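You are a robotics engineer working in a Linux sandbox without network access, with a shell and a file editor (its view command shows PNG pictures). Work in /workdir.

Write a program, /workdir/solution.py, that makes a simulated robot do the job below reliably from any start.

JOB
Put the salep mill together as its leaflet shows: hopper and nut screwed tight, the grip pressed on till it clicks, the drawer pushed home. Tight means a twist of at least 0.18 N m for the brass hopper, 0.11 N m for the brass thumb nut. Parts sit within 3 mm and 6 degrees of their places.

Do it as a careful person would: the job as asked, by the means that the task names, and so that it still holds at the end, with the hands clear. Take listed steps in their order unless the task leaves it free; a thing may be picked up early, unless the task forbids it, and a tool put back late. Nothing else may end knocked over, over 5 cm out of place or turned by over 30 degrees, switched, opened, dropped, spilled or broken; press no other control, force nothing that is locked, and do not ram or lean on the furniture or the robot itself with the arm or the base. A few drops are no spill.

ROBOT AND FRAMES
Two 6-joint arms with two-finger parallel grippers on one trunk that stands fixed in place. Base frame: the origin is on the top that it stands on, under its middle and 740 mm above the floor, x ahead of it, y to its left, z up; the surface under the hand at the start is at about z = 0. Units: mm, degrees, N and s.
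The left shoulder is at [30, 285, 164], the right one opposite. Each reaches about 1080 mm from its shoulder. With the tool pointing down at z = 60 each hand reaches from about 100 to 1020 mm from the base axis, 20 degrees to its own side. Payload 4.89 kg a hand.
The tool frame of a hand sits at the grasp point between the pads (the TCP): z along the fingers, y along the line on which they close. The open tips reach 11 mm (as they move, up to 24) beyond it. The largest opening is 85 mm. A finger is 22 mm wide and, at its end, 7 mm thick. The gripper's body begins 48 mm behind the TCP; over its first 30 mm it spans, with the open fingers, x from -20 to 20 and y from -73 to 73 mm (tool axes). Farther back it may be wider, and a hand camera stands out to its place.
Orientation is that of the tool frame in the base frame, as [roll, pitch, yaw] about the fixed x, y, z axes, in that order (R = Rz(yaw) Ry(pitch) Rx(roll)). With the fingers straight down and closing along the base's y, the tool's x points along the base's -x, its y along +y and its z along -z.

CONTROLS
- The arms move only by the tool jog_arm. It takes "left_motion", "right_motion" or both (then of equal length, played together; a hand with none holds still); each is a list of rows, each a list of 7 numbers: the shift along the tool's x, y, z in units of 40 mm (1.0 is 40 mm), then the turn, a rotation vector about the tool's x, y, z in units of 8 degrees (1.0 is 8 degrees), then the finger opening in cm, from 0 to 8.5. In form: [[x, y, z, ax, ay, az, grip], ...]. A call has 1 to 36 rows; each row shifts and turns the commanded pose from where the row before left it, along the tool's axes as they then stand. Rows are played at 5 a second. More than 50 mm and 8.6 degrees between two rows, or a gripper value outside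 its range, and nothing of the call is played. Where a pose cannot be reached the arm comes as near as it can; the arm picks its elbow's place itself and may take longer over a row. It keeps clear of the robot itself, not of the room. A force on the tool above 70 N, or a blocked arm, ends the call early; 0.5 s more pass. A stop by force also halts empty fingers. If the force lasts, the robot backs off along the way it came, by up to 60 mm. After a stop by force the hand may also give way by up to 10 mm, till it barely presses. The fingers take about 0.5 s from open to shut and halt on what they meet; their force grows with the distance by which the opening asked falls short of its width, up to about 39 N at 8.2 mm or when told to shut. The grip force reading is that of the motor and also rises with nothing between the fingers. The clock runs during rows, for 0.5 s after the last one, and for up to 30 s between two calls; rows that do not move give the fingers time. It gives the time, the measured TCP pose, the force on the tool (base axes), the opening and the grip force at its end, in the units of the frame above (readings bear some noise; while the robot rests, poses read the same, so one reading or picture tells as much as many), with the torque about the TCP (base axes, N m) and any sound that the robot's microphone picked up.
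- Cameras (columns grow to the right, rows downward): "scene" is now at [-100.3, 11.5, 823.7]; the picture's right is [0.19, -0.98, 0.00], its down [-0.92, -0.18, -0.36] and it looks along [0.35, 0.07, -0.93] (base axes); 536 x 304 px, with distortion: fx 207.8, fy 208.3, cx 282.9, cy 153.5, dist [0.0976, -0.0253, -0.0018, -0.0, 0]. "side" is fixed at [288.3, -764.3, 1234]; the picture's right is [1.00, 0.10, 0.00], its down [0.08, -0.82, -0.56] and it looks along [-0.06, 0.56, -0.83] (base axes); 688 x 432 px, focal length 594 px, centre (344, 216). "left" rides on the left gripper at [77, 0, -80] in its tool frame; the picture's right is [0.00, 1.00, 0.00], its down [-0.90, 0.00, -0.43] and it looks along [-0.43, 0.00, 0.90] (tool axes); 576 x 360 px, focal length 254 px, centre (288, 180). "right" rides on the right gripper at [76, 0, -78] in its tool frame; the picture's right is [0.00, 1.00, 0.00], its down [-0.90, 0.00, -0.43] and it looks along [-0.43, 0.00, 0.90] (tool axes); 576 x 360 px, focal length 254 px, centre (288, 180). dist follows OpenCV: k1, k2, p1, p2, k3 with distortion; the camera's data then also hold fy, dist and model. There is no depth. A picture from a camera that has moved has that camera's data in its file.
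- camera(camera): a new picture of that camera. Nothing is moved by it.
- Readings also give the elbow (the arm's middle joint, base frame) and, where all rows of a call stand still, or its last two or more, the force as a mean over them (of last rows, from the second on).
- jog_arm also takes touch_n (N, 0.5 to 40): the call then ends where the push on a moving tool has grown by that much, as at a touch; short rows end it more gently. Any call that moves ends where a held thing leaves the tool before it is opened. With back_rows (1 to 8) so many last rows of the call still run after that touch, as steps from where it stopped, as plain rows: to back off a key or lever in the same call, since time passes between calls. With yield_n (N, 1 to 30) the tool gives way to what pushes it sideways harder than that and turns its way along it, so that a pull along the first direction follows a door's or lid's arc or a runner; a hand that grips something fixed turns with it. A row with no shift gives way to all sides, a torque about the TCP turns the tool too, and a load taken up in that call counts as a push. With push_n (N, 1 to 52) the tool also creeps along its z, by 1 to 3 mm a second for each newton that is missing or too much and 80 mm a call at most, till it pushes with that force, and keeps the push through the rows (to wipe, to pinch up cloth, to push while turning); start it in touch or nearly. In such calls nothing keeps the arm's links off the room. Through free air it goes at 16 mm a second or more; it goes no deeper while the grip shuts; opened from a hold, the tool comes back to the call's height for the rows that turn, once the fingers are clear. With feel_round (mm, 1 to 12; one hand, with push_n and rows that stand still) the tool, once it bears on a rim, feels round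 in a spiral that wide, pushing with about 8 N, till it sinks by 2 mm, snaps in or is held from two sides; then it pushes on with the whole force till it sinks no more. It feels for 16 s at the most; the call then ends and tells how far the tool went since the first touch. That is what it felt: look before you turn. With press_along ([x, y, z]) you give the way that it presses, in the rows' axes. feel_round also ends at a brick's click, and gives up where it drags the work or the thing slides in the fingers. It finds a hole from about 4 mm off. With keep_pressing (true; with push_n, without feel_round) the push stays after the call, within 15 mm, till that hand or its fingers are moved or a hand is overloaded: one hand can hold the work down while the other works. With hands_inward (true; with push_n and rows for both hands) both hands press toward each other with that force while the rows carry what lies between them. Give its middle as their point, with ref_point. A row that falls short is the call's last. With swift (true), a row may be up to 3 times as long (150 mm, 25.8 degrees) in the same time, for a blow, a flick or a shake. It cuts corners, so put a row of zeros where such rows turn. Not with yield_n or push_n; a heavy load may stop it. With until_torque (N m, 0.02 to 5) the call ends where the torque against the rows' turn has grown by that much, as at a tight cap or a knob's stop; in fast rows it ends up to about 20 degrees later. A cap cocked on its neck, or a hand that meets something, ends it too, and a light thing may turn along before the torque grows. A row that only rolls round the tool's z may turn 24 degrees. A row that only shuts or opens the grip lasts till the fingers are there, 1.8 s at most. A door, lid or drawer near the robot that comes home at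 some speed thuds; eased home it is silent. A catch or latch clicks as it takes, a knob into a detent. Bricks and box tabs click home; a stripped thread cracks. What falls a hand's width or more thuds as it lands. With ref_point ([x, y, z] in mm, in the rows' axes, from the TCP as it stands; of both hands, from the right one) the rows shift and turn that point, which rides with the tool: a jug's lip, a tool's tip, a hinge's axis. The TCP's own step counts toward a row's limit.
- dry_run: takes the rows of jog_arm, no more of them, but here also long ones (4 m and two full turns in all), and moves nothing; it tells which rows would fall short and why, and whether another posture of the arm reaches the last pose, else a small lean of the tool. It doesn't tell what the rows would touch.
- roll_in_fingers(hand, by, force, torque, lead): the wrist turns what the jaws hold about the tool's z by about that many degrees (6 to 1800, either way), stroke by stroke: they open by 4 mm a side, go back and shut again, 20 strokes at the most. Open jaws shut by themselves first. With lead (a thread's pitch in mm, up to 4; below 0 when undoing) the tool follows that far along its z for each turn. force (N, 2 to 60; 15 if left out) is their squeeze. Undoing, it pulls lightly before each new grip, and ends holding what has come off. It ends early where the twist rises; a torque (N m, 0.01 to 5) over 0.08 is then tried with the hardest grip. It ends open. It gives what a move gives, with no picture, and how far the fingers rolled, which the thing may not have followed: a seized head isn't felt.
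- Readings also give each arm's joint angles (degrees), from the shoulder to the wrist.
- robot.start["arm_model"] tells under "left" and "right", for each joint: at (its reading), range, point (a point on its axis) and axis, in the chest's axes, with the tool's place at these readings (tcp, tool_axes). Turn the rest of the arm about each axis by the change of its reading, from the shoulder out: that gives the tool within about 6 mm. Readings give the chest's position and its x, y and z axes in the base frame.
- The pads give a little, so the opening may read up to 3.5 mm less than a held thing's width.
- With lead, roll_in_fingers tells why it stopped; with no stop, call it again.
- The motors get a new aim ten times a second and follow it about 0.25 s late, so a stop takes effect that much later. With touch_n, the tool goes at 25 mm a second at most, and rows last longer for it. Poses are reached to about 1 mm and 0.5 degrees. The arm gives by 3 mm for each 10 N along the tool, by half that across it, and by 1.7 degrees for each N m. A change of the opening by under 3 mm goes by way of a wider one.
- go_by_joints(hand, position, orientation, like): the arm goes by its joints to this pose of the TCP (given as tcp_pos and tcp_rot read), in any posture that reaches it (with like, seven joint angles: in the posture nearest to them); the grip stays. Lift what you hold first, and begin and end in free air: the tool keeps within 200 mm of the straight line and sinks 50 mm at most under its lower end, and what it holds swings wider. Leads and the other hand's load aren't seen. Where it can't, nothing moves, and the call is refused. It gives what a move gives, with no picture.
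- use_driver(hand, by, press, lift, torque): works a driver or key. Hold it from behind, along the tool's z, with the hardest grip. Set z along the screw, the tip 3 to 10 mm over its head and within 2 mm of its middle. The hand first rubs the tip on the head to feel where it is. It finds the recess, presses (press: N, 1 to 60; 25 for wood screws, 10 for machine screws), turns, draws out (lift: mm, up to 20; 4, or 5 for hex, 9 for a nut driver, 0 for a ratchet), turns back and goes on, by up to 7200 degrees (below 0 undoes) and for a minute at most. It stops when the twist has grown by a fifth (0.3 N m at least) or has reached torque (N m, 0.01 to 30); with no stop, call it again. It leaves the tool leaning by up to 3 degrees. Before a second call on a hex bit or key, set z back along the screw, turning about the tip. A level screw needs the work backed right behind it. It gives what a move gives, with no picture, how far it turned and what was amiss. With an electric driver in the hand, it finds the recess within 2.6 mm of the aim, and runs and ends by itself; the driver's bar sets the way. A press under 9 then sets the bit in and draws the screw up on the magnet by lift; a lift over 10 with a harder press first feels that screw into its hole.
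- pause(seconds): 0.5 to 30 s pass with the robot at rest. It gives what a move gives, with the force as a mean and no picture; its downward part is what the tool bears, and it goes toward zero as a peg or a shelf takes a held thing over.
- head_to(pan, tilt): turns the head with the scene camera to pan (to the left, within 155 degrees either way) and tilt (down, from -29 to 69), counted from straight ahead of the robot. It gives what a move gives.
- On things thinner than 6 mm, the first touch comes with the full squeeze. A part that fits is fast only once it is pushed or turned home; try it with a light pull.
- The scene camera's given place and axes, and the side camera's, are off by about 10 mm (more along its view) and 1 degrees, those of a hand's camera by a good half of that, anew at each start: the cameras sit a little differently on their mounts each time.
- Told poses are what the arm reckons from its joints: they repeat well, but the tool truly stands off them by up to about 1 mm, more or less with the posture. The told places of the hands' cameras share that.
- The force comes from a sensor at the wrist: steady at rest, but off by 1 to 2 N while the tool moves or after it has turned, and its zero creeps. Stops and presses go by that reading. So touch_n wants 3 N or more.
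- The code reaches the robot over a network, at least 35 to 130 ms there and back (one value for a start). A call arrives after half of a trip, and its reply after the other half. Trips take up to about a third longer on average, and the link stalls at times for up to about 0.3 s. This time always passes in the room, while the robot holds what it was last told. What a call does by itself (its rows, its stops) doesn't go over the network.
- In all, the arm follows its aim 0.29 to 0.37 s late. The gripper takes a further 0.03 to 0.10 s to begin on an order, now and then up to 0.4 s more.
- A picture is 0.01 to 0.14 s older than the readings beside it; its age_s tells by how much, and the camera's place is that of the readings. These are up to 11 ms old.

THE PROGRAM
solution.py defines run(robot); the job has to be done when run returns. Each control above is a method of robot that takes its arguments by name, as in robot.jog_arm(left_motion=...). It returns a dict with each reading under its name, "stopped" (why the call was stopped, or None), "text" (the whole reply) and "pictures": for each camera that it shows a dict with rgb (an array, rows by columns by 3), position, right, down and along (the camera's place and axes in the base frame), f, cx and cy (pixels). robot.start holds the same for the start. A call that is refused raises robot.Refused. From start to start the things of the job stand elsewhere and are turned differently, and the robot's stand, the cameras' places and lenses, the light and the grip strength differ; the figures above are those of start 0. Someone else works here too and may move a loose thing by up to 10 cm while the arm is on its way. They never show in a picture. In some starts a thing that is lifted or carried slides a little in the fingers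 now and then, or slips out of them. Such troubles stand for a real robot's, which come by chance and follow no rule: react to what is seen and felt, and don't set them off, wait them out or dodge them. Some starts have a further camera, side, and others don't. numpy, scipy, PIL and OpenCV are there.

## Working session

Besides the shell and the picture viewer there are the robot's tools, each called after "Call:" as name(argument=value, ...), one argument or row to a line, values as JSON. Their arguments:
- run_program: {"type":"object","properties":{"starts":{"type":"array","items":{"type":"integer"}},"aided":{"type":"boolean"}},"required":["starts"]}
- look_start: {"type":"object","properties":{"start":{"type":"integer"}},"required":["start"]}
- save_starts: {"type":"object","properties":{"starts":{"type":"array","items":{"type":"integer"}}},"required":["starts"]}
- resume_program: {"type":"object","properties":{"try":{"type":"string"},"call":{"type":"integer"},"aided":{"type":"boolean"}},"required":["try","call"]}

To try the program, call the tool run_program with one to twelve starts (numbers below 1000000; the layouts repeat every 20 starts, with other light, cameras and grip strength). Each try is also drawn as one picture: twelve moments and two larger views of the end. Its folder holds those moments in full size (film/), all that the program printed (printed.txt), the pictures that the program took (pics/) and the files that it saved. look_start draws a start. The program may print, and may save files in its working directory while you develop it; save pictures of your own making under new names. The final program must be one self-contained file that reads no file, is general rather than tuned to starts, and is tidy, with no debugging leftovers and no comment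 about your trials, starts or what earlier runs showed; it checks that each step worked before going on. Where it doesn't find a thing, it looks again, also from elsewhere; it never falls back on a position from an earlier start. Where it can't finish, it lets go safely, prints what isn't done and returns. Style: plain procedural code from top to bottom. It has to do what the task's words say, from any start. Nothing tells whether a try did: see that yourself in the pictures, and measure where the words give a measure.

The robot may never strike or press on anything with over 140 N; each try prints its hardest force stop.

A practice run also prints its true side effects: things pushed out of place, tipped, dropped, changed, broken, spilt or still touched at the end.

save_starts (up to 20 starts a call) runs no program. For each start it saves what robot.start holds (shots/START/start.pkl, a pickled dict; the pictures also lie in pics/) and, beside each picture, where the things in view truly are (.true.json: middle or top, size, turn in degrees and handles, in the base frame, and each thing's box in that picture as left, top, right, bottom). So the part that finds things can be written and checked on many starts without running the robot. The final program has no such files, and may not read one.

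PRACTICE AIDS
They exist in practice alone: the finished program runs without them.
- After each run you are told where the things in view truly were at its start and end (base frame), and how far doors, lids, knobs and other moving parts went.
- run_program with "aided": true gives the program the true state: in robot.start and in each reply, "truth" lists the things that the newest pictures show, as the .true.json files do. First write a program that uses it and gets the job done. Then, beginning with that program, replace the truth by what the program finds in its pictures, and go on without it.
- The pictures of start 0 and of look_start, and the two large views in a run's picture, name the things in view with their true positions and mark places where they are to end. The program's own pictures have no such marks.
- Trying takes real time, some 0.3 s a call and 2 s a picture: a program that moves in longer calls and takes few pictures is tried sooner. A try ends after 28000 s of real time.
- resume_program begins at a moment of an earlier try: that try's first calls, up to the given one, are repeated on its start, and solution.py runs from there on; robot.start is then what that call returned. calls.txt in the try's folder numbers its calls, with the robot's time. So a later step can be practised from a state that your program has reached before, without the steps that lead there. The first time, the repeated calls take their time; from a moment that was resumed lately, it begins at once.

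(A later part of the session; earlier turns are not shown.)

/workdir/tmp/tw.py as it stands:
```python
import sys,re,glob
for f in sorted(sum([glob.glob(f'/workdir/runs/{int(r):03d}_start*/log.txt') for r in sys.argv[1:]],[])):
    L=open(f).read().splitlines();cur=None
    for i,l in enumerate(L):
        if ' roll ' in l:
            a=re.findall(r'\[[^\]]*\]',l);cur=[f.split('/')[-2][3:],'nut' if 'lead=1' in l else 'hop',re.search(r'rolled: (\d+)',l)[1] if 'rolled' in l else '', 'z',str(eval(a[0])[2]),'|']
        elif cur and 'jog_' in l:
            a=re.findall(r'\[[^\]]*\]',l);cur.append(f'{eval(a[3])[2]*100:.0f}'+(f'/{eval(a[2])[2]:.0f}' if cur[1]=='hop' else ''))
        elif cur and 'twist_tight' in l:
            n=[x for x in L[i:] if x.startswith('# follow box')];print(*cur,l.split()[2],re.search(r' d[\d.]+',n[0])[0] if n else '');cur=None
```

```bash
cd /workdir && cat src/f_move.py src/g_look.py src/h_plan.py
```

```text
# ---------------------------------------------------------------- moving the hands

link = {}       # the robot, its latest readings and the number of clicks that it has heard
aims = {}       # hand -> the pose that it was last told to take
jaws = {}       # hand -> the opening that it was last told to take
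held = {}       # hand -> (name, pose in the tool's frame, width) of what it holds
balked = []     # (hand, pose) of the places that did not serve; others are preferred to them


class Setback(Exception):
    """A step went otherwise than planned."""


def call(control, **arguments):
    """Use a control of the robot; returns why it stopped early, or None."""
    link["readings"] = getattr(link["robot"], control)(**arguments)
    link["clicks"] += len(re.findall("^heard.*(?:snap|click)", link["readings"]["text"], re.MULTILINE))
    return link["readings"]["stopped"]


def tool_pose(hand):
    pose = shift(*link["readings"][hand + "_tcp_pos"])
    pose[:3, :3] = Rotation.from_euler("xyz", link["readings"][hand + "_tcp_rot"], degrees=True).as_matrix()
    return pose


def opening_of(hand):
    return link["readings"][hand + "_opening"]


def twist_on(hand):
    return link["readings"][hand + "_wrist_torque"][2]


def load_of(hand):
    return [held[hand][:2]] if hand in held else []


def rows_between(start, goal, opening, pace):
    """Rows of jog_arm for a straight move, at most pace mm each."""
    way, twist = goal[:3, 3] - start[:3, 3], rotvec(inv(start) @ goal)
    count = max(1, int(np.ceil(max(np.linalg.norm(way) / pace, np.linalg.norm(twist) / 8.4))))
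    return [[*((start @ turn(*twist * k / count))[:3, :3].T @ way / count / 40).tolist(),
             *(twist / count / 8).tolist(), float(opening) / 10] for k in range(count)]


def still_rows(hand, count):
    return [[0, 0, 0, 0, 0, 0, float(jaws[hand]) / 10]] * count


def move(hand, *goals, pace=12.0, rest=1, **options):
    """Go straight through the given poses, minding the load; returns why the hand stopped short, or None."""
    way, stopped = (aims[hand],) + goals, None
    rows = [row for start, goal in zip(way, goals) for row in rows_between(start, goal, jaws[hand], pace)] + still_rows(hand, rest)
    while rows and not stopped:
        stopped, rows = call("jog_arm", **{hand + "_motion": rows[:36]}, **options), rows[36:]
    off, (distance, angle) = inv(way[-1]) @ tool_pose(hand), apart(way[-1], tool_pose(hand))
    if stopped or distance > 2.5 or angle > 1.5:
        aims[hand] = tool_pose(hand)
    else:
        aims[hand] = way[-1] @ shift(*0.4 * off[:3, 3]) @ turn(*0.4 * rotvec(off))
    if hand in held and opening_of(hand) < 0.5 * held[hand][2] - 3:
        name, in_hand, _ = held.pop(hand)
        lost[name] = apply(tool_pose(hand) @ in_hand, (0, 0, 0)) * (1, 1, 0)
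        raise Setback(f"the {name} slipped out of the fingers")
    return stopped


def reach(hand, *goals, **options):
    """Move, and make sure that the hand has arrived."""
    stopped = move(hand, *goals, **options)
    if not stopped and max(apart(tool_pose(hand), goals[-1])) > 2.5:
        stopped = move(hand, goals[-1], **options)
    if max(apart(tool_pose(hand), goals[-1])) > 3:
        balked.append((hand, goals[-1]))
        raise Setback(f"the {hand} hand " + ("met something on its way" if stopped else "can't reach its place"))


def settle(hand, goal, point=(0, 0, 0)):
    """Bring a point of the tool (its own frame) sideways to where it is at the goal, through the joints' play."""
    for within in (0.25, 0.3, 0.35, 0.45):
        miss = apply(tool_pose(hand), point) - apply(goal, point)
        if np.linalg.norm(miss[:2]) < within:
            return
        aims[hand] = shift(*0.3 * np.clip(miss, -1, 1)) @ aims[hand]
        move(hand, goal)


def set_jaws(hand, opening):
    jaws[hand] = min(opening, 85)
    move(hand, rest=3)


def rise(hand):
    """Go straight up till nothing on the table is in the way."""
    above = raised(aims[hand], opening_of(hand), load_of(hand))
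    if above[2, 3] > aims[hand][2, 3] + 3:
        move(hand, above, pace=20, rest=0)


def travel(hand, goal, opening=None, alone=True):
    """Go over everything to above a pose, by the arm's own swing and reach; the other hand makes way first."""
    if alone:
        park(OTHER[hand])
    rise(hand)
    if opening is not None and hand not in held:
        jaws[hand] = min(opening, 85)
    width = min(opening_of(hand), jaws[hand] or 85)
    start, end = posture_at(hand, aims[hand]), posture_at(hand, raised(goal, width, load_of(hand)))
    coarse = [pose_at(hand, posture) for posture in np.linspace(start, end, 9)]
    count = 1 + int(8 * np.max([np.divide(apart(*pair), (36, 8)) for pair in zip(coarse, coarse[1:])]))
    way = [raised(pose_at(hand, posture), width, load_of(hand)) for posture in np.linspace(start, end, count + 1)[1:]]
    reach(hand, *way, pace=40)


def park(hand):
    if max(apart(aims[hand], parking(hand))) > 10:
        travel(hand, parking(hand), alone=False)


# ---------------------------------------------------------------- looking

SURVEYS = ([(430, 330, -70), (280, 260, -30), (280, 160, 30), (280, 260, 120)],     # x, y and yaw of the left hand
           [(360, 330, 60), (440, 220, 100), (280, 160, 90), (280, 160, -120)])
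SLANTS = (0, -25)
LENS = dict(f=253.5, centre=np.array([287.5, 179.5]))


def view_from(hand, tool, opening):
    """What is known of a hand camera's picture before it is taken."""
    view = dict(LENS, hand=hand, tool=tool, opening=opening, held=load_of(hand), clues={})
    balls = np.vstack(arm_links(hand, tool)[:3] + arm_links(OTHER[hand], aims[OTHER[hand]])[:3] + [CAMERA_POST[:4]])
    balls = balls[balls[:, 2] < 260]
    return dict(view, arms=np.c_[apply(inv(camera_pose(view)), balls[:, :3]), balls[:, 3]])


def look(hand):
    picture = link["robot"].camera(camera=hand)["pictures"][hand]
    return dict(view_from(hand, tool_pose(hand), opening_of(hand)), image=picture["rgb"].astype(np.float32) + 12,
                f=picture["f"], centre=np.array([picture["cx"], picture["cy"]]) - 0.5)


def staleness(hand, pose, tried):
    """How near a pose is to (hand, pose) places that have been tried."""
    return sum(4 * np.exp(-np.sum(np.divide(apart(pose, place), (60, 40)))) for who, place in tried if who == hand)


def look_at(point, distance, earlier=(), but=(), slant=0):
    """Take a picture of a point from where nothing hides it, and from elsewhere than the earlier views."""
    points = point + np.vstack([np.c_[arc(18, count=6, last=300), np.zeros(6)], np.zeros(3)])
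    tried, choices = balked + [(view["hand"], view["tool"]) for view in earlier], []
    for hand in HANDS:
        room = surroundings(hand, around())
        for yaw, pitch in itertools.product(range(0, 360, 30), SLANTS):
            pose = shift(*point) @ turn(z=yaw) @ turn(y=pitch) @ DOWN @ shift(0.26 * distance - 77, 0, 80 - distance)
            view = view_from(hand, raised(pose, 60, load_of(hand)), 60)
            shown = in_sight(view, inv(camera_pose(view)), points, blockers_of(view, around(*but))).mean()
            choices.append((strain(hand, view["tool"], 60, room) + staleness(hand, view["tool"], tried)
                            + 2 * (hand in held) + (pitch != slant) - 8 * shown, hand, pose))
    cost, hand, pose = min(choices, key=lambda choice: choice[0])
    if cost == np.inf:
        return []
    travel(hand, pose, 60)
    return [look(hand)]


def survey(stations):
    views = []
    for hand, (x, y, yaw) in itertools.product(HANDS[::-1], stations):
        travel(hand, shift(x, y * SIDE[hand], 300) @ turn(z=yaw * SIDE[hand]) @ DOWN, 60)
        views.append(look(hand))
    return views


def spot(name, views, near, leans):
    """The likeliest pose of a thing, upright or else in one of its leans, and its match."""
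    upright = locate(name, views, near)
    return best_of([upright, locate(name, views, near, leans.get(name, []) if upright[1] < SURE or leans is ASKEW else [])])


def make_sure(name, views, near=None, sure=1.0):
    """Find a thing in the views, and look more closely (which adds to the views) at a part whose match is not sure."""
    for _ in range(3):
        pose, score = spot(name, views, near, FALLEN)
        if score < CHANCE:
            break
        if name in PARTS and (score < sure or tilt(pose) > 15):
            middle, closer = apply(pose, THINGS[name]["middle"]), []
            for slant in SLANTS:
                closer += look_at(middle, 200, closer or views[-2:], [name], slant)
            views += closer
            pose, score = spot(name, closer, (middle, 30), ASKEW) if closer else (pose, 0.0)
        if score > FOUND:
            world[name], seen[name] = pose, best_views(views, apply(pose, thinned(THINGS[name]["skin"], 30)), around(name))
            lost.pop(name, None)
            break
    return name not in lost


def caught_on_mill(name):
    """Look whether a part has come to rest on or a little above its seat."""
    seat, views = world["box"] @ SEATS[name], []
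    for slant in SLANTS:
        views += look_at(apply(seat, THINGS[name]["middle"]), 200, views, ["box"], slant)
    pose, score = best_of([refine(name, seat @ shift(z=height) @ turn(z=yaw), views)
                           for height in (0, 6, 12) for yaw in range(0, 360, 10 if name == "crank" else 360)])
    if score > FOUND and apart(pose, seat)[0] < 20:
        world[name], seen[name] = pose, views
        del lost[name]
    return name not in lost


def search(name):
    """If a thing is lost, look for it: round where it was, all over the table, and on the mill."""
    if name not in lost:
        return
    point, views = lost[name], []
    for _ in range(2):
        views += look_at(point, 300, views, [name])
        if views and make_sure(name, views, (point, 170)):
            return
    for stations in SURVEYS[::-1]:
        views += survey(stations)
        if make_sure(name, views):
            return
    if not (name in PARTS and caught_on_mill(name)):
        raise Setback(f"the {name} is nowhere to be seen")


def shown_share(name, view):
    in_camera = inv(camera_pose(view)) @ world[name]
    return in_sight(view, in_camera, thinned(THINGS[name]["skin"], 60), blockers_of(view, around(name))).mean()


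def follow(name, view, needed=True):
    """Bring a thing's pose up to date from a picture, if that shows enough of it; returns how far it has moved."""
    before, middle, shown = world[name], THINGS[name]["middle"], shown_share(name, view) > 0.25
    earlier = seen.get(name, [])
    pose, score = refine(name, before, [view], earlier)
    if score < SURE:
        moved, better = locate(name, [view], (apply(before, middle), 130))
        if better > max(score + 0.08, FOUND):
            pose, score, shown, earlier = moved, better, True, []
    if shown and score > STILL:
        spin, unseen = heading((inv(pose) @ before)[:, 0]), name in ROUND or name == "ring" and tilt(pose) > 25
        world[name] = pose @ turn(z=spin if unseen else spin - wrap(spin, 180 if name == "ring" else 360))
        seen[name] = [view] + earlier[:4]
    elif shown and needed:
        lost[name] = apply(before, middle)
        balked.append((view["hand"], view["tool"]))
        raise Setback(f"the {name} is not where it was")
    return max(apart(before, world[name]))


def review(view, name):
    """Follow a thing and its neighbours in a picture; returns how far the farthest has moved."""
    moves = [follow(name, view)]
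    for other, pose in around(name, "leaflet", *BOARDS):
        if apart(pose, world[name])[0] < 220 and shown_share(other, view) > 0.6 and match(other, pose, [view], around(other)) < FOUND:
            moves.append(follow(other, view, needed=False))
    return max(moves)


def rough_box(views, near=None):
    """The likeliest pose of the box in single pictures from a camera whose place is not yet well known."""
    found = [(pose, score * colour_match("box", pose, [view], [])) for view in views
             for _, guess in guesses("box", (0, 0, 0), [view], [], near)[:3]
             for pose, score in [fit("box", guess, [view], [10, 10, 15, 0.5, 0.5, 5], (10, 7, 5, 3, 2, 2))]]
    if not found:
        raise Setback("the box is not to be seen")
    return max(found, key=lambda result: result[1])[0]


def calibrate(hand, views):
    """Learn how the camera sits on the hand by looking at the box from three sides. Returns those views."""
    point, close = world["box"][:3, 3] * (1, 1, 0), []
    for yaw, height, aside in ((70, 155, -60), (0, 200, 0), (-70, 155, 60)):
        travel(hand, shift(*point + height * UP) @ turn(z=yaw * SIDE[hand]) @ DOWN @ shift(-20, aside * SIDE[hand]), 30)
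        close.append(look(hand))
    poses = [rough_box([view], (point, 50)) for view in close]
    terms = np.vstack([np.c_[np.eye(3)[:, :2], -view["tool"][:3, :3]] for view in close])
    x = np.linalg.lstsq(terms, np.hstack([pose[:3, 3] for pose in poses]), rcond=None)[0]
    mounts[hand] = shift(*x[2:]) @ mounts[hand]
    world["box"], scores = fit_mount(hand, shift(*x[:2]) @ turn(z=heading(poses[1][:, 0])),
                                     close + [view for view in views if view["hand"] == hand])
    if scores[:3].min() < FOUND:
        raise Setback(f"the {hand} camera's pictures of the box don't agree")
    return close


def face_front(views):
    """Turn the box's frame so that -y is the side with the drawer's opening, where its pale floor shows."""
    floor = np.mgrid[-24:25:8, -47:-34:4, 23:24].reshape(3, -1).T.astype(float)

    def walled(pose):
        sums = np.array([2.0, 5.0])
        for view in views:
            in_camera = inv(camera_pose(view)) @ pose
            dots = floor[in_sight(view, in_camera, floor, blockers_of(view, around("box") + [("box", pose)]))]
            sums += np.sum(read_maps(view, clues(view)[1], WALNUT - 1, apply(in_camera, dots)), axis=1)
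        return sums[0] / sums[1]

    for _ in range(4):
        world["box"] = min((world["box"] @ turn(z=angle) for angle in range(0, 360, 90)), key=walled)
        if walled(world["box"]) < 0.2:
            return
        views = views + look_at(apply(world["box"], (0, -58, 23)), 220, views[-2:])


def take_stock():
    """Find everything on the table, and how the cameras sit on the hands."""
    world.clear()
    mounts.update(left=NOMINAL_MOUNT, right=NOMINAL_MOUNT)
    views = survey(SURVEYS[len(lost) > 0])
    lost.update({name: np.array([300.0, 0, 0]) for name in PARTS})
    world["box"] = rough_box(views)
    for hand in HANDS:
        views += calibrate(hand, views)
    for name, near in (("leaflet", ((600, 0), 200)), ("left board", ((330, 280), 250)), ("right board", ((330, -260), 250))):
        world[name], score = locate(name, views, near)
        if score < CHANCE:
            raise Setback(f"the {name} is not to be seen")
    for name in ("hopper", "cover", "drawer", "crank", "grip", "nut", "spindle", "ring"):
        make_sure(name, views, sure=SURE)
    face_front(views)


# ---------------------------------------------------------------- choosing grips and places

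YAWS = range(0, 360, 15)
PITCHES = [0, 180] + [side * pitch for pitch in (12, 25, 38, 50, 70, 90, 110, 125, 150) for side in (1, -1)]
GRIPS = dict(   # the point between the pads, the width there, the hand's yaws, how far the tips may reach past it, dislike
    box=[((0, 0, 76), 48.5, YAWS, (4,), 0)],
    drawer=[((0, -26, 24), 57, (270,), (10, 4), 0), ((0, -26, 24), 57, (90,), (10, 4), 0.7),
            ((0, 0, 24), 57, (90, 270), (10,), 0.5), ((0, 26, 24), 57, (90, 270), (10,), 1)]
    + [((x, 0, 28), 3.2, (90, 270), (8,), 5) for x in (-26.8, 26.8)]
    + [((x, y, 28), 3.2, (0, 180), (4,), 5) for x in (-10, 10) for y in (-42.8, 42.8)],
    spindle=[((0, 0, 66), 12, YAWS, (8,), 0), ((0, 0, 48), 12, YAWS, (3, 0), 0.5)],
    ring=[((0, 0, 16), 39.2, YAWS, (8, 2), 0), ((0, 0, 5), 39.2, YAWS, (4,), 2)],
    hopper=[((0, 0, 42), 57.8, YAWS, (10,), 0), ((0, 0, 15), 57.8, YAWS, (8,), 2)],
    cover=[((0, 0, 17.3), 20, YAWS, (3.6, 0), 0), ((0, 0, 8), 58, YAWS, (5, 1), 1.5)],
    crank=[((-1, 0, 4.5), 22.1, (0, 180), (2.9,), 0), ((28, 0, 6.5), 11.4, (0, 180), (4.7, 2), 2),
           ((48, 0, 6.5), 11.4, (0, 180), (4.7, 2), 4), ((CRANK_THROW, 0, 19), 7.9, YAWS, (7,), 7)],
    nut=[((0, 0, 8.6), 25.7, YAWS, (4.6, 1), 0)],
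    grip=[((0, 0, 19), 23.7, YAWS, (8, 2), 0)])
END_GRIPS = dict(   # for a part on its side, from its foot to its top: the point between the pads, the width, the tips' reach
    drawer=((0, 0, 16.8), 33.6, -14), ring=((0, 0, 10), 20, -2), hopper=((0, 0, 27.5), 55, -12), crank=((28, 0, 4.8), 7.7, 3),
    nut=((0, 0, 10.2), 20.5, 5), grip=((0, 0, 16.2), 32.5, 5))
LEANS = dict(   # the leans in which a part may be put down, the best first: it stays so, or falls on its foot or its side
    drawer=(0, 30, 50, 68, 90), spindle=(96.5, 60), ring=(0, 20, 40, 70, 90), hopper=(0, 20, 35, 75, 90), cover=(0, 30, 50, 66),
    crank=(0, 35, 55, 70), nut=(0, 20, 70, 90), grip=(0, 12, 75, 90))


@functools.lru_cache(maxsize=None)
def grasps_of(name):
    """(dislike, the tool's pose in the thing's frame, width) for each grip that touches it with the pads alone."""
    grips = [(dislike + abs(pitch - 2) / 12 + 0.2 * (depths[0] - depth), turn(z=yaw) @ turn(y=pitch), point, width, depth)
             for point, width, yaws, depths, dislike in GRIPS[name] for yaw, pitch, depth in itertools.product(yaws, PITCHES, depths)]
    if name in END_GRIPS:
        grips += [(9, turn(z=yaw) @ turn(x=roll), *END_GRIPS[name]) for yaw in YAWS for roll in (90, -90)]
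    grasps = [(dislike + abs(aside) / 3, shift(*point) @ lean @ DOWN @ shift(aside, 0, depth - tip_reach(width)), width)
              for dislike, lean, point, width, depth in grips for aside in (0, 7, -7) if depth or not aside]
    return [(dislike, grasp, width) for dislike, grasp, width in sorted(grasps, key=lambda grasp: grasp[0])
            if box_gaps(hand_boxes(width + 3), apply(inv(grasp), THINGS[name]["point"])).min() > 0.4]


def judge(hand, *groups, other_pose=None):
    """A function that gives the worst strain on a way of tool poses that is entered from above."""
    room, known = surroundings(hand, *groups, other_pose=other_pose), {}

    def cost(way, opening):
        spins = [posture_at(hand, pose)[5] for pose in way] if len(way) > 1 else []
        worst = np.inf if (np.abs(np.diff(spins)) > 180).any() else 0.0
        for pose in way + [shift(z=110) @ way[0]]:
            key = np.rint(50 * pose + 0.123).tobytes(), opening
            if worst < np.inf and key not in known:
                known[key] = strain(hand, pose, opening, room) + staleness(hand, pose, balked)
            worst = max(worst, known.get(key, np.inf))
        return worst

    return cost


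def best_way(cost, ways, grasp, opening):
    """The cost and the number of the easiest of a thing's ways, when it is held by a grasp."""
    return min(((cost([pose @ grasp for pose in way], opening), k) for k, way in enumerate(ways)), default=(np.inf, 0))


def choose_grasp(name, ways_for):
    """The best (hand, grasp, width) for taking a thing and leading it along one of ways_for(grasp, width), or None."""
    best, lowest = None, np.inf
    if name in ROUND and tilt(world[name]) > 3:
        world[name] = world[name] @ turn(z=heading(world[name][2]))
    for hand in HANDS:
        taking, leading = judge(hand, around(name), [(name, world[name])]), judge(hand, around(name))
        for dislike, grasp, width in grasps_of(name):
            tool = world[name] @ grasp
            if dislike + 2 < lowest and abs(tool[2, 1]) < 0.35 and tool[2, 2] < -0.4:
                cost = dislike + 3 * abs(tool[2, 1]) + taking([tool], width + SLACK)
                if cost + 1 < lowest:
                    cost += best_way(leading, ways_for(grasp, width), grasp, width + SLACK)[0]
                    best, lowest = ((hand, grasp, width), cost) if cost < lowest else (best, lowest)
    return best


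def choose_way(hand, ways):
    """The number of the best way for what the hand holds, or None."""
    _, in_hand, width = held[hand]
    cost, number = best_way(judge(hand, around()), ways, inv(in_hand), width + SLACK)
    return number if cost < np.inf else None


def at_box(ways):
    return [[world["box"] @ pose for pose in way] for way in ways]


def lane_gap(box, points):
    """How near some points come to the room that the drawer and the hand need before the box."""
    lane = np.array([[(-31, 0, 21), (31, 56, 60)], [(-48, 0, 34), (48, 40, 80)], [(-74, 0, 78), (74, 50, 130)]])
    return box_gaps(lane, apply(inv(box @ shift(y=-110)), points))


def free_spots(name, pose):
    """A few level spots near a pose with room for a part, each with the headings from which a leaning hand gets there."""
    spots, half = np.mgrid[160:500:15, -400:401:15, 0:1].reshape(3, -1).T.astype(float), 0.85 * THINGS[name]["radius"]
    room = cKDTree(cloud(around(name))[:, :2]).query(spots[:, :2])[0] - half
    if "drawer" not in mill:
        room = np.minimum(room, lane_gap(world["box"], spots + 80 * UP) + 25 - half)
    uneven = np.ptp(ground(spots[:, None] + np.c_[arc(half + 12), np.zeros(SIDES)]), axis=1)
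    cramped = np.maximum(290 - cdist(spots[:, :2], [shoulder(hand)[:2, 3] for hand in HANDS]).min(axis=1), 0)
    cost = (np.linalg.norm(spots - pose[:3, 3], axis=1) + np.abs(spots[:, 0] - 320) + 80 * uneven + 20 * cramped
            - np.where(room > 10, 8 * np.minimum(room, 50), -np.inf))
    chosen, spots[:, 2], judges = [], ground(spots), [judge(hand, around(name)) for hand in HANDS]
    while len(chosen) < 4 and cost.min() < np.inf:
        spot = spots[cost.argmin()]
        yaws = [yaw for yaw in YAWS for way in [[shift(*spot + 35 * UP) @ turn(z=yaw) @ turn(y=pitch) @ DOWN for pitch in (25, 50)]]
                if min(one([tool @ turn(z=spin) for tool in way], 40) for one in judges for spin in (0, 180)) < 4.5]
        chosen += [(spot, yaws)] * (len(yaws) > 2)
        cost[(np.linalg.norm(spots - spot, axis=1) < 70) | (cost > cost.min() + 600) & bool(chosen)] = np.inf
    return chosen


def placings(name, spots, lean, grasp, width):
    """Ways to put a part down at some free spots, leaning so that the hand comes more upright."""
    stance = turn(y=lean) @ turn(z=-heading(grasp[:, 2]) * (lean > 0)) @ shift(*-THINGS[name]["middle"])
    foot, fingers = apply(stance, THINGS[name]["point"])[:, 2].min(), apply(stance @ grasp, hand_corners(width + SLACK))[:, 2].min()
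    height = np.clip(3 - fingers, -foot, 8 - foot)
    return [[shift(*spot + height * UP) @ turn(z=yaw) @ stance] for spot, yaws in spots for yaw in (yaws if lean >= 60 else YAWS)
            if (stance @ grasp)[2, 2] < -0.4]


def grasp_for_moving(name):
    """The best (hand, grasp, width) for putting a part down elsewhere, as upright as can be, or None."""
    spots = free_spots(name, world[name])
    for lean in LEANS[name] + (tilt(world[name]),):
        choice = choose_grasp(name, functools.partial(placings, name, spots, lean))
        if choice:
            return choice


def in_the_way(name):
    """A part near by without which the named one could be taken, or None."""
    for other, pose in around(name):
        if other in PARTS and apart(pose, world[name])[0] < 150:
            del world[other]
            choice, world[other] = grasp_for_moving(name), pose
            if choice:
                return other


def roomier_places():
    """Ways to shift the box, the shortest first, after which its drawer's lane is clear of all that can't be set aside."""
    box, fixed = world["box"], cloud([(name, world[name]) for name in BOARDS + ("leaflet", "spindle") if name in world])
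    others, foot = cloud(around("box")), np.array([[(-70, 0, 0), (70, 70, 90)]])
    rim = THINGS["box"]["point"][THINGS["box"]["point"][:, 2] < 1] * 1.06
    moves = sorted(itertools.product(range(-96, 97, 8), range(-96, 97, 8), range(-88, 89, 8)),
                   key=lambda m: max(np.hypot(*m[:2]) / 50, abs(m[2]) / 30) + 0.002 * np.abs(m).sum())
    for x, y, yaw in moves:
        way = [nudged(box, share * np.array([x, y, 0, 0, 0, yaw])) for share in (1, 0.5)]
        if (lane_gap(way[0], CAMERA_POST[:, :3]) > CAMERA_POST[:, 3]).all() and lane_gap(way[0], fixed).min() > 5 + 3 * any((x, y, yaw)):
            if not any((x, y, yaw)) or all(ground(apply(pose, rim), "box").max() == 0
                                           and box_gaps(foot, apply(inv(pose), others)).min() > 5 for pose in way):
                yield way
```

```bash
cd /workdir && export OMP_NUM_THREADS=1 && python tmp/tw.py 19 2>&1 | tail -30; cat tmp/fin.py; cat tmp/lg.py; ls runs/019_start55; cat runs/019_start55/printed.txt | head -30
```

```text
_start48 hop 684 z 121.5 | -1/-0 -2/2 -7/17 7/15 -7/14 -12/16 -19/15 -19/14 30/17 17/14 55/15 62/14 21/-0 0/-1 True  d1.9
_start48 nut 631 z 180.2 | -3 -2 -1 1 14 11 13 14 15 15 6 -1 True  d0.7
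_start51 hop 519 z 124.3 | -1/-0 -1/-1 -4/13 2/16 -3/15 4/17 4/17 2/14 1/17 2/14 1/16 2/15 2/15 0/17 -1/18 2/18 0/16 2/16 1/15 -1/18 3/18 1/14 2/16 -2/17 0/15 2/16 2/15 -4/-0 0/-0 False  d5.6
_start51 hop 132 z 122.4 | 0/-1 -6/1 -3/15 15/15 18/17 -2/15 -8/15 -13/16 -1/12 19/17 25/16 24/16 28/17 33/16 31/16 26/4 -1/0 True  d5.6
_start51 nut 772 z 181.5 | -1 -2 -2 0 12 8 9 12 15 15 11 16 16 16 7 -1 True  d0.3
_start54 hop 702 z 120.9 | -1/1 -11/0 -5/17 32/15 23/18 27/16 25/16 22/15 12/17 -2/14 -6/15 -3/15 2/13 50/16 54/16 58/18 -26/-0 -3/-0 True  d3.6
_start54 nut 763 z 182.3 | 2 0 0 13 13 19 20 18 18 15 19 20 18 9 20 16 1 True  d0.8
_start55 hop 695 z 122.4 | 0/-0 -7/1 -5/15 12/16 -1/15 5/14 -1/15 1/14 -7/15 18/16 14/16 22/14 46/17 48/19 26/2 3/0 True  d5.5
_start55 nut 541 z 182.1 | 0 0 0 1 17 13 14 10 7 7 14 17 17 19 10 3 True  d0.2
_start56 hop 703 z 122.2 | 0/0 23/3 14/16 31/15 36/16 40/18 31/3 0/0 True  d2.1
_start56 nut 718 z 180.6 | 0 0 0 1 15 16 16 13 15 15 30 25 17 -2 True  d0.4
_start57 hop 707 z 121.8 | -2/-0 -13/0 -2/16 -9/14 -1/13 -3/14 -3/14 28/17 17/16 17/16 13/16 14/16 10/17 23/15 48/16 48/19 10/1 -3/0 True  d2.2
_start57 nut 556 z 179.4 | -2 0 0 11 11 14 14 15 11 12 13 12 11 12 13 23 16 20 16 -3 True  d0.3
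_start58 hop 705 z 122.1 | 1/0 -16/-1 -3/15 11/14 2/17 -12/16 -11/15 -12/15 -9/13 26/16 32/17 34/18 28/18 22/1 1/0 True  d7.3
_start58 nut 767 z 179.4 | 2 3 2 1 21 16 14 13 12 11 18 21 19 28 21 -1 True  d0.2
_start59 hop 719 z 121.9 | -1/-0 -5/-0 13/12 20/16 27/17 20/15 33/15 36/17 33/6 0/-0 True  d0.3
_start59 nut 735 z 179.6 | 0 1 1 15 12 15 16 15 12 10 8 7 0 11 14 17 19 16 19 12 1 True  d0.5
exec(open('/workdir/tmp/lib.py').read())
for a in sys.argv[1:]:
    r,s=a.split('/');V=load(int(r),s);o=[]
    L=[list.__getitem__(V,i) for i in range(len(V))]
    idx=[max(i for i,u in enumerate(L) if n not in u['mill']) for n in('cover','crank','nut')]+[max(i for i,u in enumerate(L) if u['held'] and u['held'][0][0]=='grip'),len(L)-1]
    for i in idx:
        T=L[i]['truth'];B=inv(tp(T,'box'))
        o.append(' '.join(f"{n[:2]}{(apply(B,T[NAMES[n]]['centre'])-apply(SEATS[n],CENTRE[n])).round(1).tolist()}t{T[NAMES[n]]['tilt']}".replace(', ',',') for n in (('spindle','cover','nut') if i<len(L)-1 else PARTS[1:]) if n in L[i]['mill']))
    print(a,*o[-2:],sep='\n   ')
# lg.py run/start pattern before after [max]
import sys,re
r,s=sys.argv[1].split('/');L=open(f'/workdir/runs/{int(r):03d}_start{s}/log.txt').read().splitlines()
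def short(l):
    l=re.sub(r'\(?(left|right) hand\)?:? ?','',l);l=l.replace('the force on the tool changed by as much as was asked','TOUCH').replace('jog_ ','').replace('came camer=','cam ').replace(', ',',').replace('stopped in row','ST')
    l=re.sub(r"; the commanded[^']*",'',l)
    if not l.startswith('#') and '-t' not in sys.argv:
        l=re.sub(r'(\[[^\]]*\]) (\[[^\]]*\]) (\[[^\]]*\]) (\[[^\]]*\])',lambda m:m[1]+' '+re.sub(r'\.\d','',m[2])+' '+m[3],l,count=1)
    return l[:190]
if __name__=='__main__':
  b,a=int(sys.argv[3]),int(sys.argv[4]);last=-1;n=0
  for i,l in enumerate(L):
    if re.search(sys.argv[2],l):
        n+=1
        if len(sys.argv)>5 and sys.argv[5][0]!='-' and str(n) not in sys.argv[5].split(','): continue
        if i-b>last+1 and a+b: print('--')
        for j in range(max(i-b,last+1),min(len(L),i+a+1)): print(short(L[j]));last=j
calls.txt
film
film.png
log.txt
pics
printed.txt
solution.py
states.pkl
views.pkl
Setback: the drawer missed its opening.
Setback: the right hand can't reach its place.
Setback: the right hand can't reach its place.
Setback: the right hand can't reach its place.
Setback: the right hand can't reach its place.
Setback: the nut slipped out of the fingers.
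The mill is put together.
```

```bash
cd /workdir && cat src/dev.py; cat tmp/tw.py; cat tmp/ed.py
```

```text
# ================================================================ development only
import pickle,time,traceback
NAMES={'box':'mill box','spindle':'burr spindle','ring':'ring burr','hopper':'brass hopper','cover':'hopper cover','nut':'brass thumb nut','grip':'wooden grip','crank':'mill crank','drawer':'powder drawer'}
CENTRE={'box':(0,0,40),'spindle':(0,0,53),'ring':(0,0,10),'hopper':(0,0,27.5),'cover':(0,0,11),'nut':(0,0,10.25),'grip':(0,0,16.25),'crank':(35,0,12.5),'drawer':(0,-9,17)}
TRUTH={};VIEWS=[];STATES={};LOG=open('log.txt','w')
def say(*a): print('#',*a,file=LOG,flush=True)
def brief(T): return 'None' if T is None else f'{np.round(T[:3,3],1).tolist()} y{heading(T[:3,0]):.1f} t{tilt(T):.1f}'
def err(n,P):
    t=TRUTH.get(NAMES.get(n))
    return '' if not t or P is None else f" ERR {np.round(apply(P,CENTRE[n])-t['centre'],1).tolist()} true y{t['yaw']} t{t['tilt']}"
class Spy:
    def __init__(self,robot):
        self.robot=robot;self.start=robot.start;self.Refused=robot.Refused;self.n=0;self.t=0;self.note(robot.start)
    def note(self,r):
        for t in r.get('truth') or []:
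            o=TRUTH.get(t['name']);TRUTH[t['name']]=t
            n=[k for k in world if NAMES.get(k)==t['name']]
            if o and n and np.linalg.norm(np.subtract(o['centre'],t['centre']))>8 and np.linalg.norm(apply(world[n[0]],CENTRE[n[0]])-t['centre'])>8: say('TRULY MOVED',t['name'],o['centre'],o['yaw'],t['centre'],t['yaw'],t['tilt'])
    def __getattr__(self,name):
        def f(**kw):
            self.n+=1
            if self.n>CAP: raise RuntimeError('CAP')
            r=getattr(self.robot,name)(**kw);self.t=r.get('time_s') or self.t
            h=kw.get('hand') or ('left' if 'left_motion' in kw else 'right')
            opts=' '.join(f'{k[:5]}={len(v) if k.endswith("motion") else v}' for k,v in kw.items() if k!='press_along')
            extra=[l[:110] for l in r['text'].split('\n') if not l.startswith(('left_','right_','left joints','right joints','chest','head','time_s','taken'))]
            print(self.n,name[:4],opts,self.t,*[r.get(h+k,'') for k in('_tcp_pos','_tcp_rot','_ft_force','_wrist_torque','_opening','_finger_force')],(extra or '') if name!='camera' else f'view {len(VIEWS)}',file=LOG,flush=True)
            self.note(r)
            if name=='camera': self.pic=r
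            return r
        return f
def spy_on(name,text):
    inner=globals()[name]
    def outer(*a,**k):
        t=time.process_time();r=inner(*a,**k);t=time.process_time()-t;x=text(r,*a)
        if x is not None: say(name,x,f'({t:.0f}s)' if t>3 else '')
        return r
    globals()[name]=outer
_look,_attempt,_run=look,attempt,run
def look(hand):
    v=_look(hand)
    VIEWS.append({**{k:x for k,x in v.items() if k not in('image','clues')},'rgb':link['robot'].pic['pictures'][hand]['rgb'],'truth':dict(TRUTH),'call':link['robot'].n,'mounts':dict(mounts),'world':dict(world),'mill':dict(mill),'by':[f.name for f in traceback.extract_stack()[-4:-1]]})
    return v
def attempt(robot,step,*a):
    say('STEP',step.__name__,*a,'call',robot.n,'t',robot.t)
    STATES[robot.n]=pickle.dumps(dict(step=(step.__name__,)+a,world=world,mill=mill,lost=lost,mounts=mounts,aims=aims,jaws=jaws,held=held))
    return _attempt(robot,step,*a)
class Setback(Exception):
    def __init__(self,m): super().__init__(m);say('SETBACK',m,{k:v for k,v in LAST.items() if k in m} or '')
LAST={}
_refine=refine
def refine(n,*a):
    r=_refine(n,*a);LAST.setdefault(n,[]).append(round(float(r[1]),2));return r
_fit=fit
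def fit(n,*a,**k):
    r=_fit(n,*a,**k);LAST['fit']=LAST.get('fit',[])[-1:]+[round(float(r[1]),2)];return r
_check=check_load
def check_load(h,v):
    b=held[h][1]
    try: _check(h,v)
    finally: d=held[h][1];say('load',held[h][0],LAST['fit'],(d-b)[:3,3].round(1).tolist(),rotvec(d@inv(b)).round(1).tolist(),err(held[h][0],v['tool']@d))
spy_on('spot',lambda r,n,*a:(LAST.pop(n,0),f'{n} {brief(r[0])} {r[1]:.2f}'+err(n,r[0]))[1])
spy_on('follow',lambda r,n,*a:f'{n} {LAST.pop(n,0)} d{r:.1f} {brief(world[n])}'+err(n,world[n]))
spy_on('fit_mount',lambda r,h,*a:f'{h} {(inv(NOMINAL_MOUNT)@mounts[h])[:3,3].round(1)} {r[1].round(2)}')
spy_on('face_front',lambda r,*a:brief(world['box'])+err('box',world['box']))
spy_on('choose_grasp',lambda r,n,*a:f'{n} {r[0]} {brief(r[1])} {posture_at(r[0],world[n]@r[1]).round()}' if r else None)
spy_on('height_over',lambda r,h,s:brief(inv(s)@tool_pose(h)@held[h][1]))
spy_on('sight_box',lambda r,*a:brief(r)+f" {LAST['fit'][-1]}")
spy_on('sight_part',lambda r,n,*a:None if n=='drawer' else f'{n} {brief(r[0])} {r[1]:.2f}')
spy_on('sight_drawer',lambda r,*a:f'{r:.1f}'+err('drawer',world['box']@mill['drawer']))
spy_on('sight_crank',lambda r,*a:brief(r))
spy_on('caught_on_mill',lambda r,*a:r)
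spy_on('twist_tight',lambda r,*a:r)
CAP=620;DROP=0;TODROP={}
_pick=pick
def pick(n,c):
    h=_pick(n,c);rng=TODROP.setdefault('rng',np.random.default_rng(int(abs(link['robot'].start['left_tcp_pos'][0])*10)+DROP))
    L=TODROP.setdefault('L',list(rng.choice(['drawer','ring','hopper','cover','crank','nut','grip'],DROP,replace=False)))
    if n in L:
        L.remove(n);rise(h);room=surroundings(h,around())
        for _ in range(50):
            a=rng.uniform(0,360);P=raised(nudged(aims[h],np.r_[0,0,0,arc(rng.uniform(45,60),a,a,1)[0],0]),85,load_of(h))
            if strain(h,P,85,room)<np.inf: move(h,P,pace=30);break
        say('INJECT',n);call('jog_arm',**{h+'_motion':[[0]*6+[8.5]]*4+[[0]*7]*4});move(h)
    return h
spy_on('drag_clear',lambda r,n:n)
spy_on('put_down',lambda r,h:' '.join(f'{n} {brief(world[n])}' for n in lost if n in world))
def report():
    T=TRUTH
    if len(T)<9: return
    B=shift(*T['mill box']['centre'])@turn(z=T['mill box']['yaw'])@shift(z=-40);o=[]
    for n in PARTS:
        t=T[NAMES[n]];S=turn(z=T['mill crank']['yaw']-T['mill box']['yaw'])@SEATS[n] if n in('crank','grip') else SEATS[n]
        o.append(f"{n[:3]} {np.linalg.norm(apply(B@S,CENTRE[n])-t['centre']):.1f}/{t['tilt']}")
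    say('REPORT',*o,'crank dir',wrap(T['mill crank']['yaw']-T['mill box']['yaw']))
def run(robot):
    robot=Spy(robot)
    try:
        if RESUME is None: return _run(robot)
        S=pickle.loads(RESUME);link.update(robot=robot,readings=robot.start,clicks=0)
        for k in('world','lost','mounts','aims','jaws','held'): globals()[k].update(S[k])
        seen.update({n:[] for n in world})
        for n,p in S['mill'].items(): add_to_mill(n,p)
        for st in STEPS[[(s[1].__name__,)+s[2:] for s in STEPS].index(S['step']):][:COUNT]:
            if not attempt(robot,*st[1:]): break
    except Exception: say(traceback.format_exc());print(traceback.format_exc()[-600:])
    finally: report();say('cpu',time.process_time());pickle.dump(VIEWS,open('views.pkl','wb'));pickle.dump(STATES,open('states.pkl','wb'))
import sys,re,glob
for f in sorted(sum([glob.glob(f'/workdir/runs/{int(r):03d}_start*/log.txt') for r in sys.argv[1:]],[])):
    L=open(f).read().splitlines();cur=None
    for i,l in enumerate(L):
        if ' roll ' in l:
            a=re.findall(r'\[[^\]]*\]',l);cur=[f.split('/')[-2][3:],'nut' if 'lead=1' in l else 'hop',re.search(r'rolled: (\d+)',l)[1] if 'rolled' in l else '', 'z',str(eval(a[0])[2]),'|']
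        elif cur and 'jog_' in l:
            a=re.findall(r'\[[^\]]*\]',l);cur.append(f'{eval(a[3])[2]*100:.0f}'+(f'/{eval(a[2])[2]:.0f}' if cur[1]=='hop' else ''))
        elif cur and 'twist_tight' in l:
            n=[x for x in L[i:] if x.startswith('# follow box')];print(*cur,l.split()[2],re.search(r' d[\d.]+',n[0])[0] if n else '');cur=None
def sub(fn,a,b):
    fn='/workdir/src/'+fn if '/' not in fn else fn
    s=open(fn).read();assert s.count(a)==1,(fn,a,s.count(a));open(fn,'w').write(s.replace(a,b))
def put(fn,name,new):
    """replace top-level def `name` by text"""
    import re
    fn='/workdir/src/'+fn
    s=open(fn).read();i=s.index('\ndef '+name+'(')+1
    m=re.search(r'\n\n\n(?=\S)',s[i:]);j=i+m.start() if m else len(s)-1
    open(fn,'w').write(s[:i]+new.strip('\n')+s[j:] if new else s[:i]+s[j+3:])
```

```bash
cd /workdir && python tmp/lg.py 19/55 "can't reach" 6 1 | cut -c1-330; grep -n "fell short\|short" runs/019_start55/log.txt | cut -c1-400 | head
```

```text
--
# follow nut [0.8] d0.4 [269.3,-308.6,10.0] y-0.1 t0.0 ERR [1.3,0.4,0.3] true y-117.0 t0 
255 right=13 683.3 [269.3,-308.8,71.9] [-179,-0,-135] [-1.5,0.3,0.6] 36.0 0.0 
256 cam right 683.3       view 67
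# follow nut [0.57] d0.7 [268.6,-308.7,10.0] y-0.1 t0.0 ERR [0.6,0.3,0.3] true y-117.0 t0 
257 right=9 touch=6 685.9 [268.9,-309.3,41.7] [-179,-0,-135] [-0.8,0.0,0.5] 36.0 0.2 ["out of reach,approached as far as the arm can: row 8 (row 8: the arm would meet the robot's body; "]
258 right=2 touch=6 686.7 [268.8,-309.3,41.8] [-179,-0,-135] [0.3,0.2,-0.1] 36.0 0.0 ["out of reach,approached as far as the arm can: row 1 (row 1: the arm would meet the robot's body; "]
# SETBACK the can't reach its place 
259 right=9 689.2 [268.1,-309.6,206.4] [-179,-0,-135] [0.4,0.2,-0.7] 36.0 0.1 
--
# follow nut [0.78] d1.1 [268.1,-309.4,10.0] y169.5 t0.0 ERR [0.1,-0.4,0.3] true y-117.0 t0 
268 right=13 712.5 [267.3,-310.0,73.7] [-179,0,79] [5.6,-0.3,-0.9] 36.0 0.0 
269 cam right 712.5       view 72
# follow nut [0.69] d0.3 [268.3,-309.2,10.0] y169.5 t0.0 ERR [0.3,-0.2,0.3] true y-117.0 t0 
270 right=9 touch=6 715.2 [268.3,-309.7,43.3] [-179,0,79] [-0.2,-0.3,0.2] 36.0 0.0 ["out of reach,approached as far as the arm can: row 8 (row 8: the arm would meet the robot's body; "]
271 right=3 touch=6 716.5 [268.3,-309.7,43.4] [-179,0,79] [0.1,0.0,-0.2] 36.0 0.0 
# SETBACK the can't reach its place 
272 right=9 719.0 [266.8,-308.7,206.1] [-179,0,79] [-0.1,-0.2,-1.0] 36.0 0.0 
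--
# follow nut [0.77] d1.3 [268.2,-308.3,10.0] y140.1 t0.0 ERR [0.2,0.7,0.3] true y-117.0 t0 
285 right=13 756.5 [267.1,-308.7,74.0] [179,-0,-39] [-8.2,1.5,0.8] 36.0 0.0 
286 cam right 756.5       view 78
# follow nut [0.67] d0.3 [268.4,-308.5,10.0] y140.1 t0.0 ERR [0.4,0.5,0.3] true y-117.0 t0 
287 right=9 touch=6 759.3 [268.1,-308.4,41.4] [179,-0,-39] [-0.2,-0.6,0.1] 36.0 0.0 
288 right=2 touch=6 760.2 [268.0,-308.4,41.4] [179,-0,-39] [0.0,-0.2,0.1] 36.0 0.1 ["out of reach,approached as far as the arm can: row 1 (row 1: the arm would meet the robot's body; "]
# SETBACK the can't reach its place 
289 right=9 762.7 [268.5,-308.6,206.3] [-179,0,-39] [0.5,0.2,-0.2] 36.0 0.0 
--
# follow nut [0.62] d2.3 [268.8,-309.5,10.0] y33.6 t0.0 ERR [0.8,-0.5,0.3] true y-117.0 t0 
300 right=13 798.5 [267.7,-309.5,74.0] [180,-0,138] [6.5,-0.9,-1.0] 36.0 0.1 
301 cam right 798.5       view 83
# follow nut [0.67] d0.7 [268.6,-308.8,10.0] y33.6 t0.0 ERR [0.6,0.2,0.2] true y-117.0 t0 
302 right=9 touch=6 801.0 [268.9,-309.4,42.3] [180,-0,138] [-0.3,0.0,-0.2] 36.0 0.1 ["out of reach,approached as far as the arm can: row 8 (row 8: the arm would meet the robot's body; "]
303 right=2 touch=6 801.9 [268.8,-309.3,41.4] [180,-0,138] [0.0,-0.2,0.2] 36.0 0.0 ["out of reach,approached as far as the arm can: row 1 (row 1: the arm would meet the robot's body; "]
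# SETBACK the can't reach its place 
304 right=9 804.4 [268.7,-308.8,206.3] [180,0,138] [-0.3,-0.2,-0.4] 36.0 0.1 
```

```bash
cd /workdir && export OMP_NUM_THREADS=1 && python tmp/fin.py 19/48 19/51 19/54 19/55 19/56 19/57 19/58 19/59; grep -h REPORT runs/019_*/log.txt
```

```text
19/48
   sp[-0.0,0.0,0.4]t1 co[-0.0,0.0,0.1]t0 nu[1.0,-0.3,0.8]t1
   sp[1.0,-0.3,0.4]t2 ri[-0.0,0.0,0.0]t0 ho[-0.0,0.0,0.5]t0 co[1.0,-0.3,0.1]t0 cr[2.4,-0.3,-1.0]t2 nu[1.9,-0.6,0.8]t2 gr[2.0,0.6,-0.8]t2
19/51
   sp[1.0,1.0,0.4]t1 co[1.0,1.0,0.1]t0 nu[2.0,1.0,0.8]t1
   sp[1.0,0.0,0.4]t1 ri[0.0,-1.0,0.0]t0 ho[0.0,0.0,0.5]t0 co[1.0,0.0,0.1]t0 cr[3.0,0.7,-1.0]t1 nu[2.0,0.0,0.8]t1 gr[2.0,1.3,-0.7]t1
19/54
   sp[1.0,-0.2,0.4]t1 co[1.0,-0.2,0.1]t0 nu[2.2,0.5,0.8]t1
   sp[1.0,-0.2,0.4]t1 ri[1.0,-0.2,0.0]t0 ho[0.0,0.0,0.5]t0 co[1.0,-0.2,0.1]t0 cr[2.1,0.7,-1.0]t1 nu[1.0,-0.2,0.8]t1 gr[1.0,0.6,0.3]t1
19/55
   sp[-1.0,0.1,0.4]t0 co[-1.0,0.1,0.1]t0 nu[-1.0,0.1,0.8]t0
   sp[-1.0,0.1,0.4]t0 ri[0.0,0.0,0.0]t0 ho[0.0,0.0,0.5]t0 co[0.0,0.0,0.1]t0 cr[0.1,-0.4,-1.0]t0 nu[0.0,0.0,0.8]t0 gr[-0.8,0.0,1.2]t0
19/56
   sp[2.1,0.7,0.4]t2 co[2.1,0.7,0.1]t0 nu[3.1,0.6,0.8]t2
   sp[1.0,-0.1,0.4]t1 ri[0.0,-0.0,0.0]t0 ho[0.0,-0.0,0.5]t0 co[2.0,-0.3,0.1]t0 cr[2.3,-0.2,-1.0]t1 nu[2.0,-0.3,0.8]t1 gr[1.8,0.7,0.2]t1
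19/57
   sp[0.7,0.7,0.4]t1 co[0.0,1.4,0.1]t0 nu[1.4,1.4,0.8]t1
   sp[0.7,0.7,0.4]t1 ri[0.0,0.0,0.0]t0 ho[0.0,0.0,0.5]t0 co[0.7,0.7,0.1]t0 cr[1.8,0.8,-1.0]t1 nu[1.4,-0.0,0.8]t1 gr[1.6,1.5,0.3]t1
19/58
   sp[0.9,0.3,0.4]t1 co[0.0,0.0,0.1]t0 nu[1.3,-0.6,0.8]t1
   sp[0.0,0.0,0.4]t2 ri[-0.9,-0.3,0.0]t0 ho[0.0,0.0,0.5]t0 co[0.3,-0.9,0.1]t0 cr[2.0,0.0,-1.0]t2 nu[2.2,-0.3,0.8]t2 gr[2.0,0.1,-0.8]t2
19/59
   sp[1.0,0.3,0.4]t2 co[1.0,0.3,0.1]t0 nu[2.9,0.9,0.8]t2
   sp[1.0,0.3,0.4]t2 ri[1.0,0.3,0.0]t0 ho[0.0,-0.0,0.5]t0 co[1.0,0.3,0.1]t0 cr[3.3,1.3,-1.0]t2 nu[2.9,0.9,0.8]t2 gr[2.7,1.9,-0.8]t2
# REPORT dra 1.8/0 spi 1.1/2 rin 0.0/0 hop 0.5/0 cov 1.0/0 cra 2.6/2 nut 2.1/2 gri 2.3/2 crank dir 0.0
# REPORT dra 0.8/0 spi 1.1/1 rin 1.0/0 hop 0.5/0 cov 1.0/0 cra 3.2/1 nut 2.1/1 gri 2.1/1 crank dir 1.0
# REPORT dra 1.4/0 spi 1.1/1 rin 1.0/0 hop 0.5/0 cov 1.0/0 cra 2.3/1 nut 1.3/1 gri 1.2/1 crank dir 1.0
# REPORT dra 0.0/0 spi 1.1/0 rin 0.0/0 hop 0.5/0 cov 0.1/0 cra 1.1/0 nut 0.8/0 gri 1.5/0 crank dir 0.0
# REPORT dra 1.0/0 spi 1.1/1 rin 0.0/0 hop 0.5/0 cov 2.0/0 cra 2.5/1 nut 2.1/1 gri 2.0/1 crank dir 0.0
# REPORT dra 0.3/0 spi 1.1/1 rin 0.0/0 hop 0.5/0 cov 1.0/0 cra 2.1/1 nut 1.6/1 gri 1.6/1 crank dir 1.0
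# REPORT dra 0.9/0 spi 0.4/2 rin 1.0/0 hop 0.5/0 cov 1.0/0 cra 2.3/2 nut 2.4/2 gri 2.4/2 crank dir 1.0
# REPORT dra 0.4/0 spi 1.1/2 rin 1.0/0 hop 0.5/0 cov 1.0/0 cra 3.5/2 nut 3.1/2 gri 2.9/2 crank dir 1.0
```

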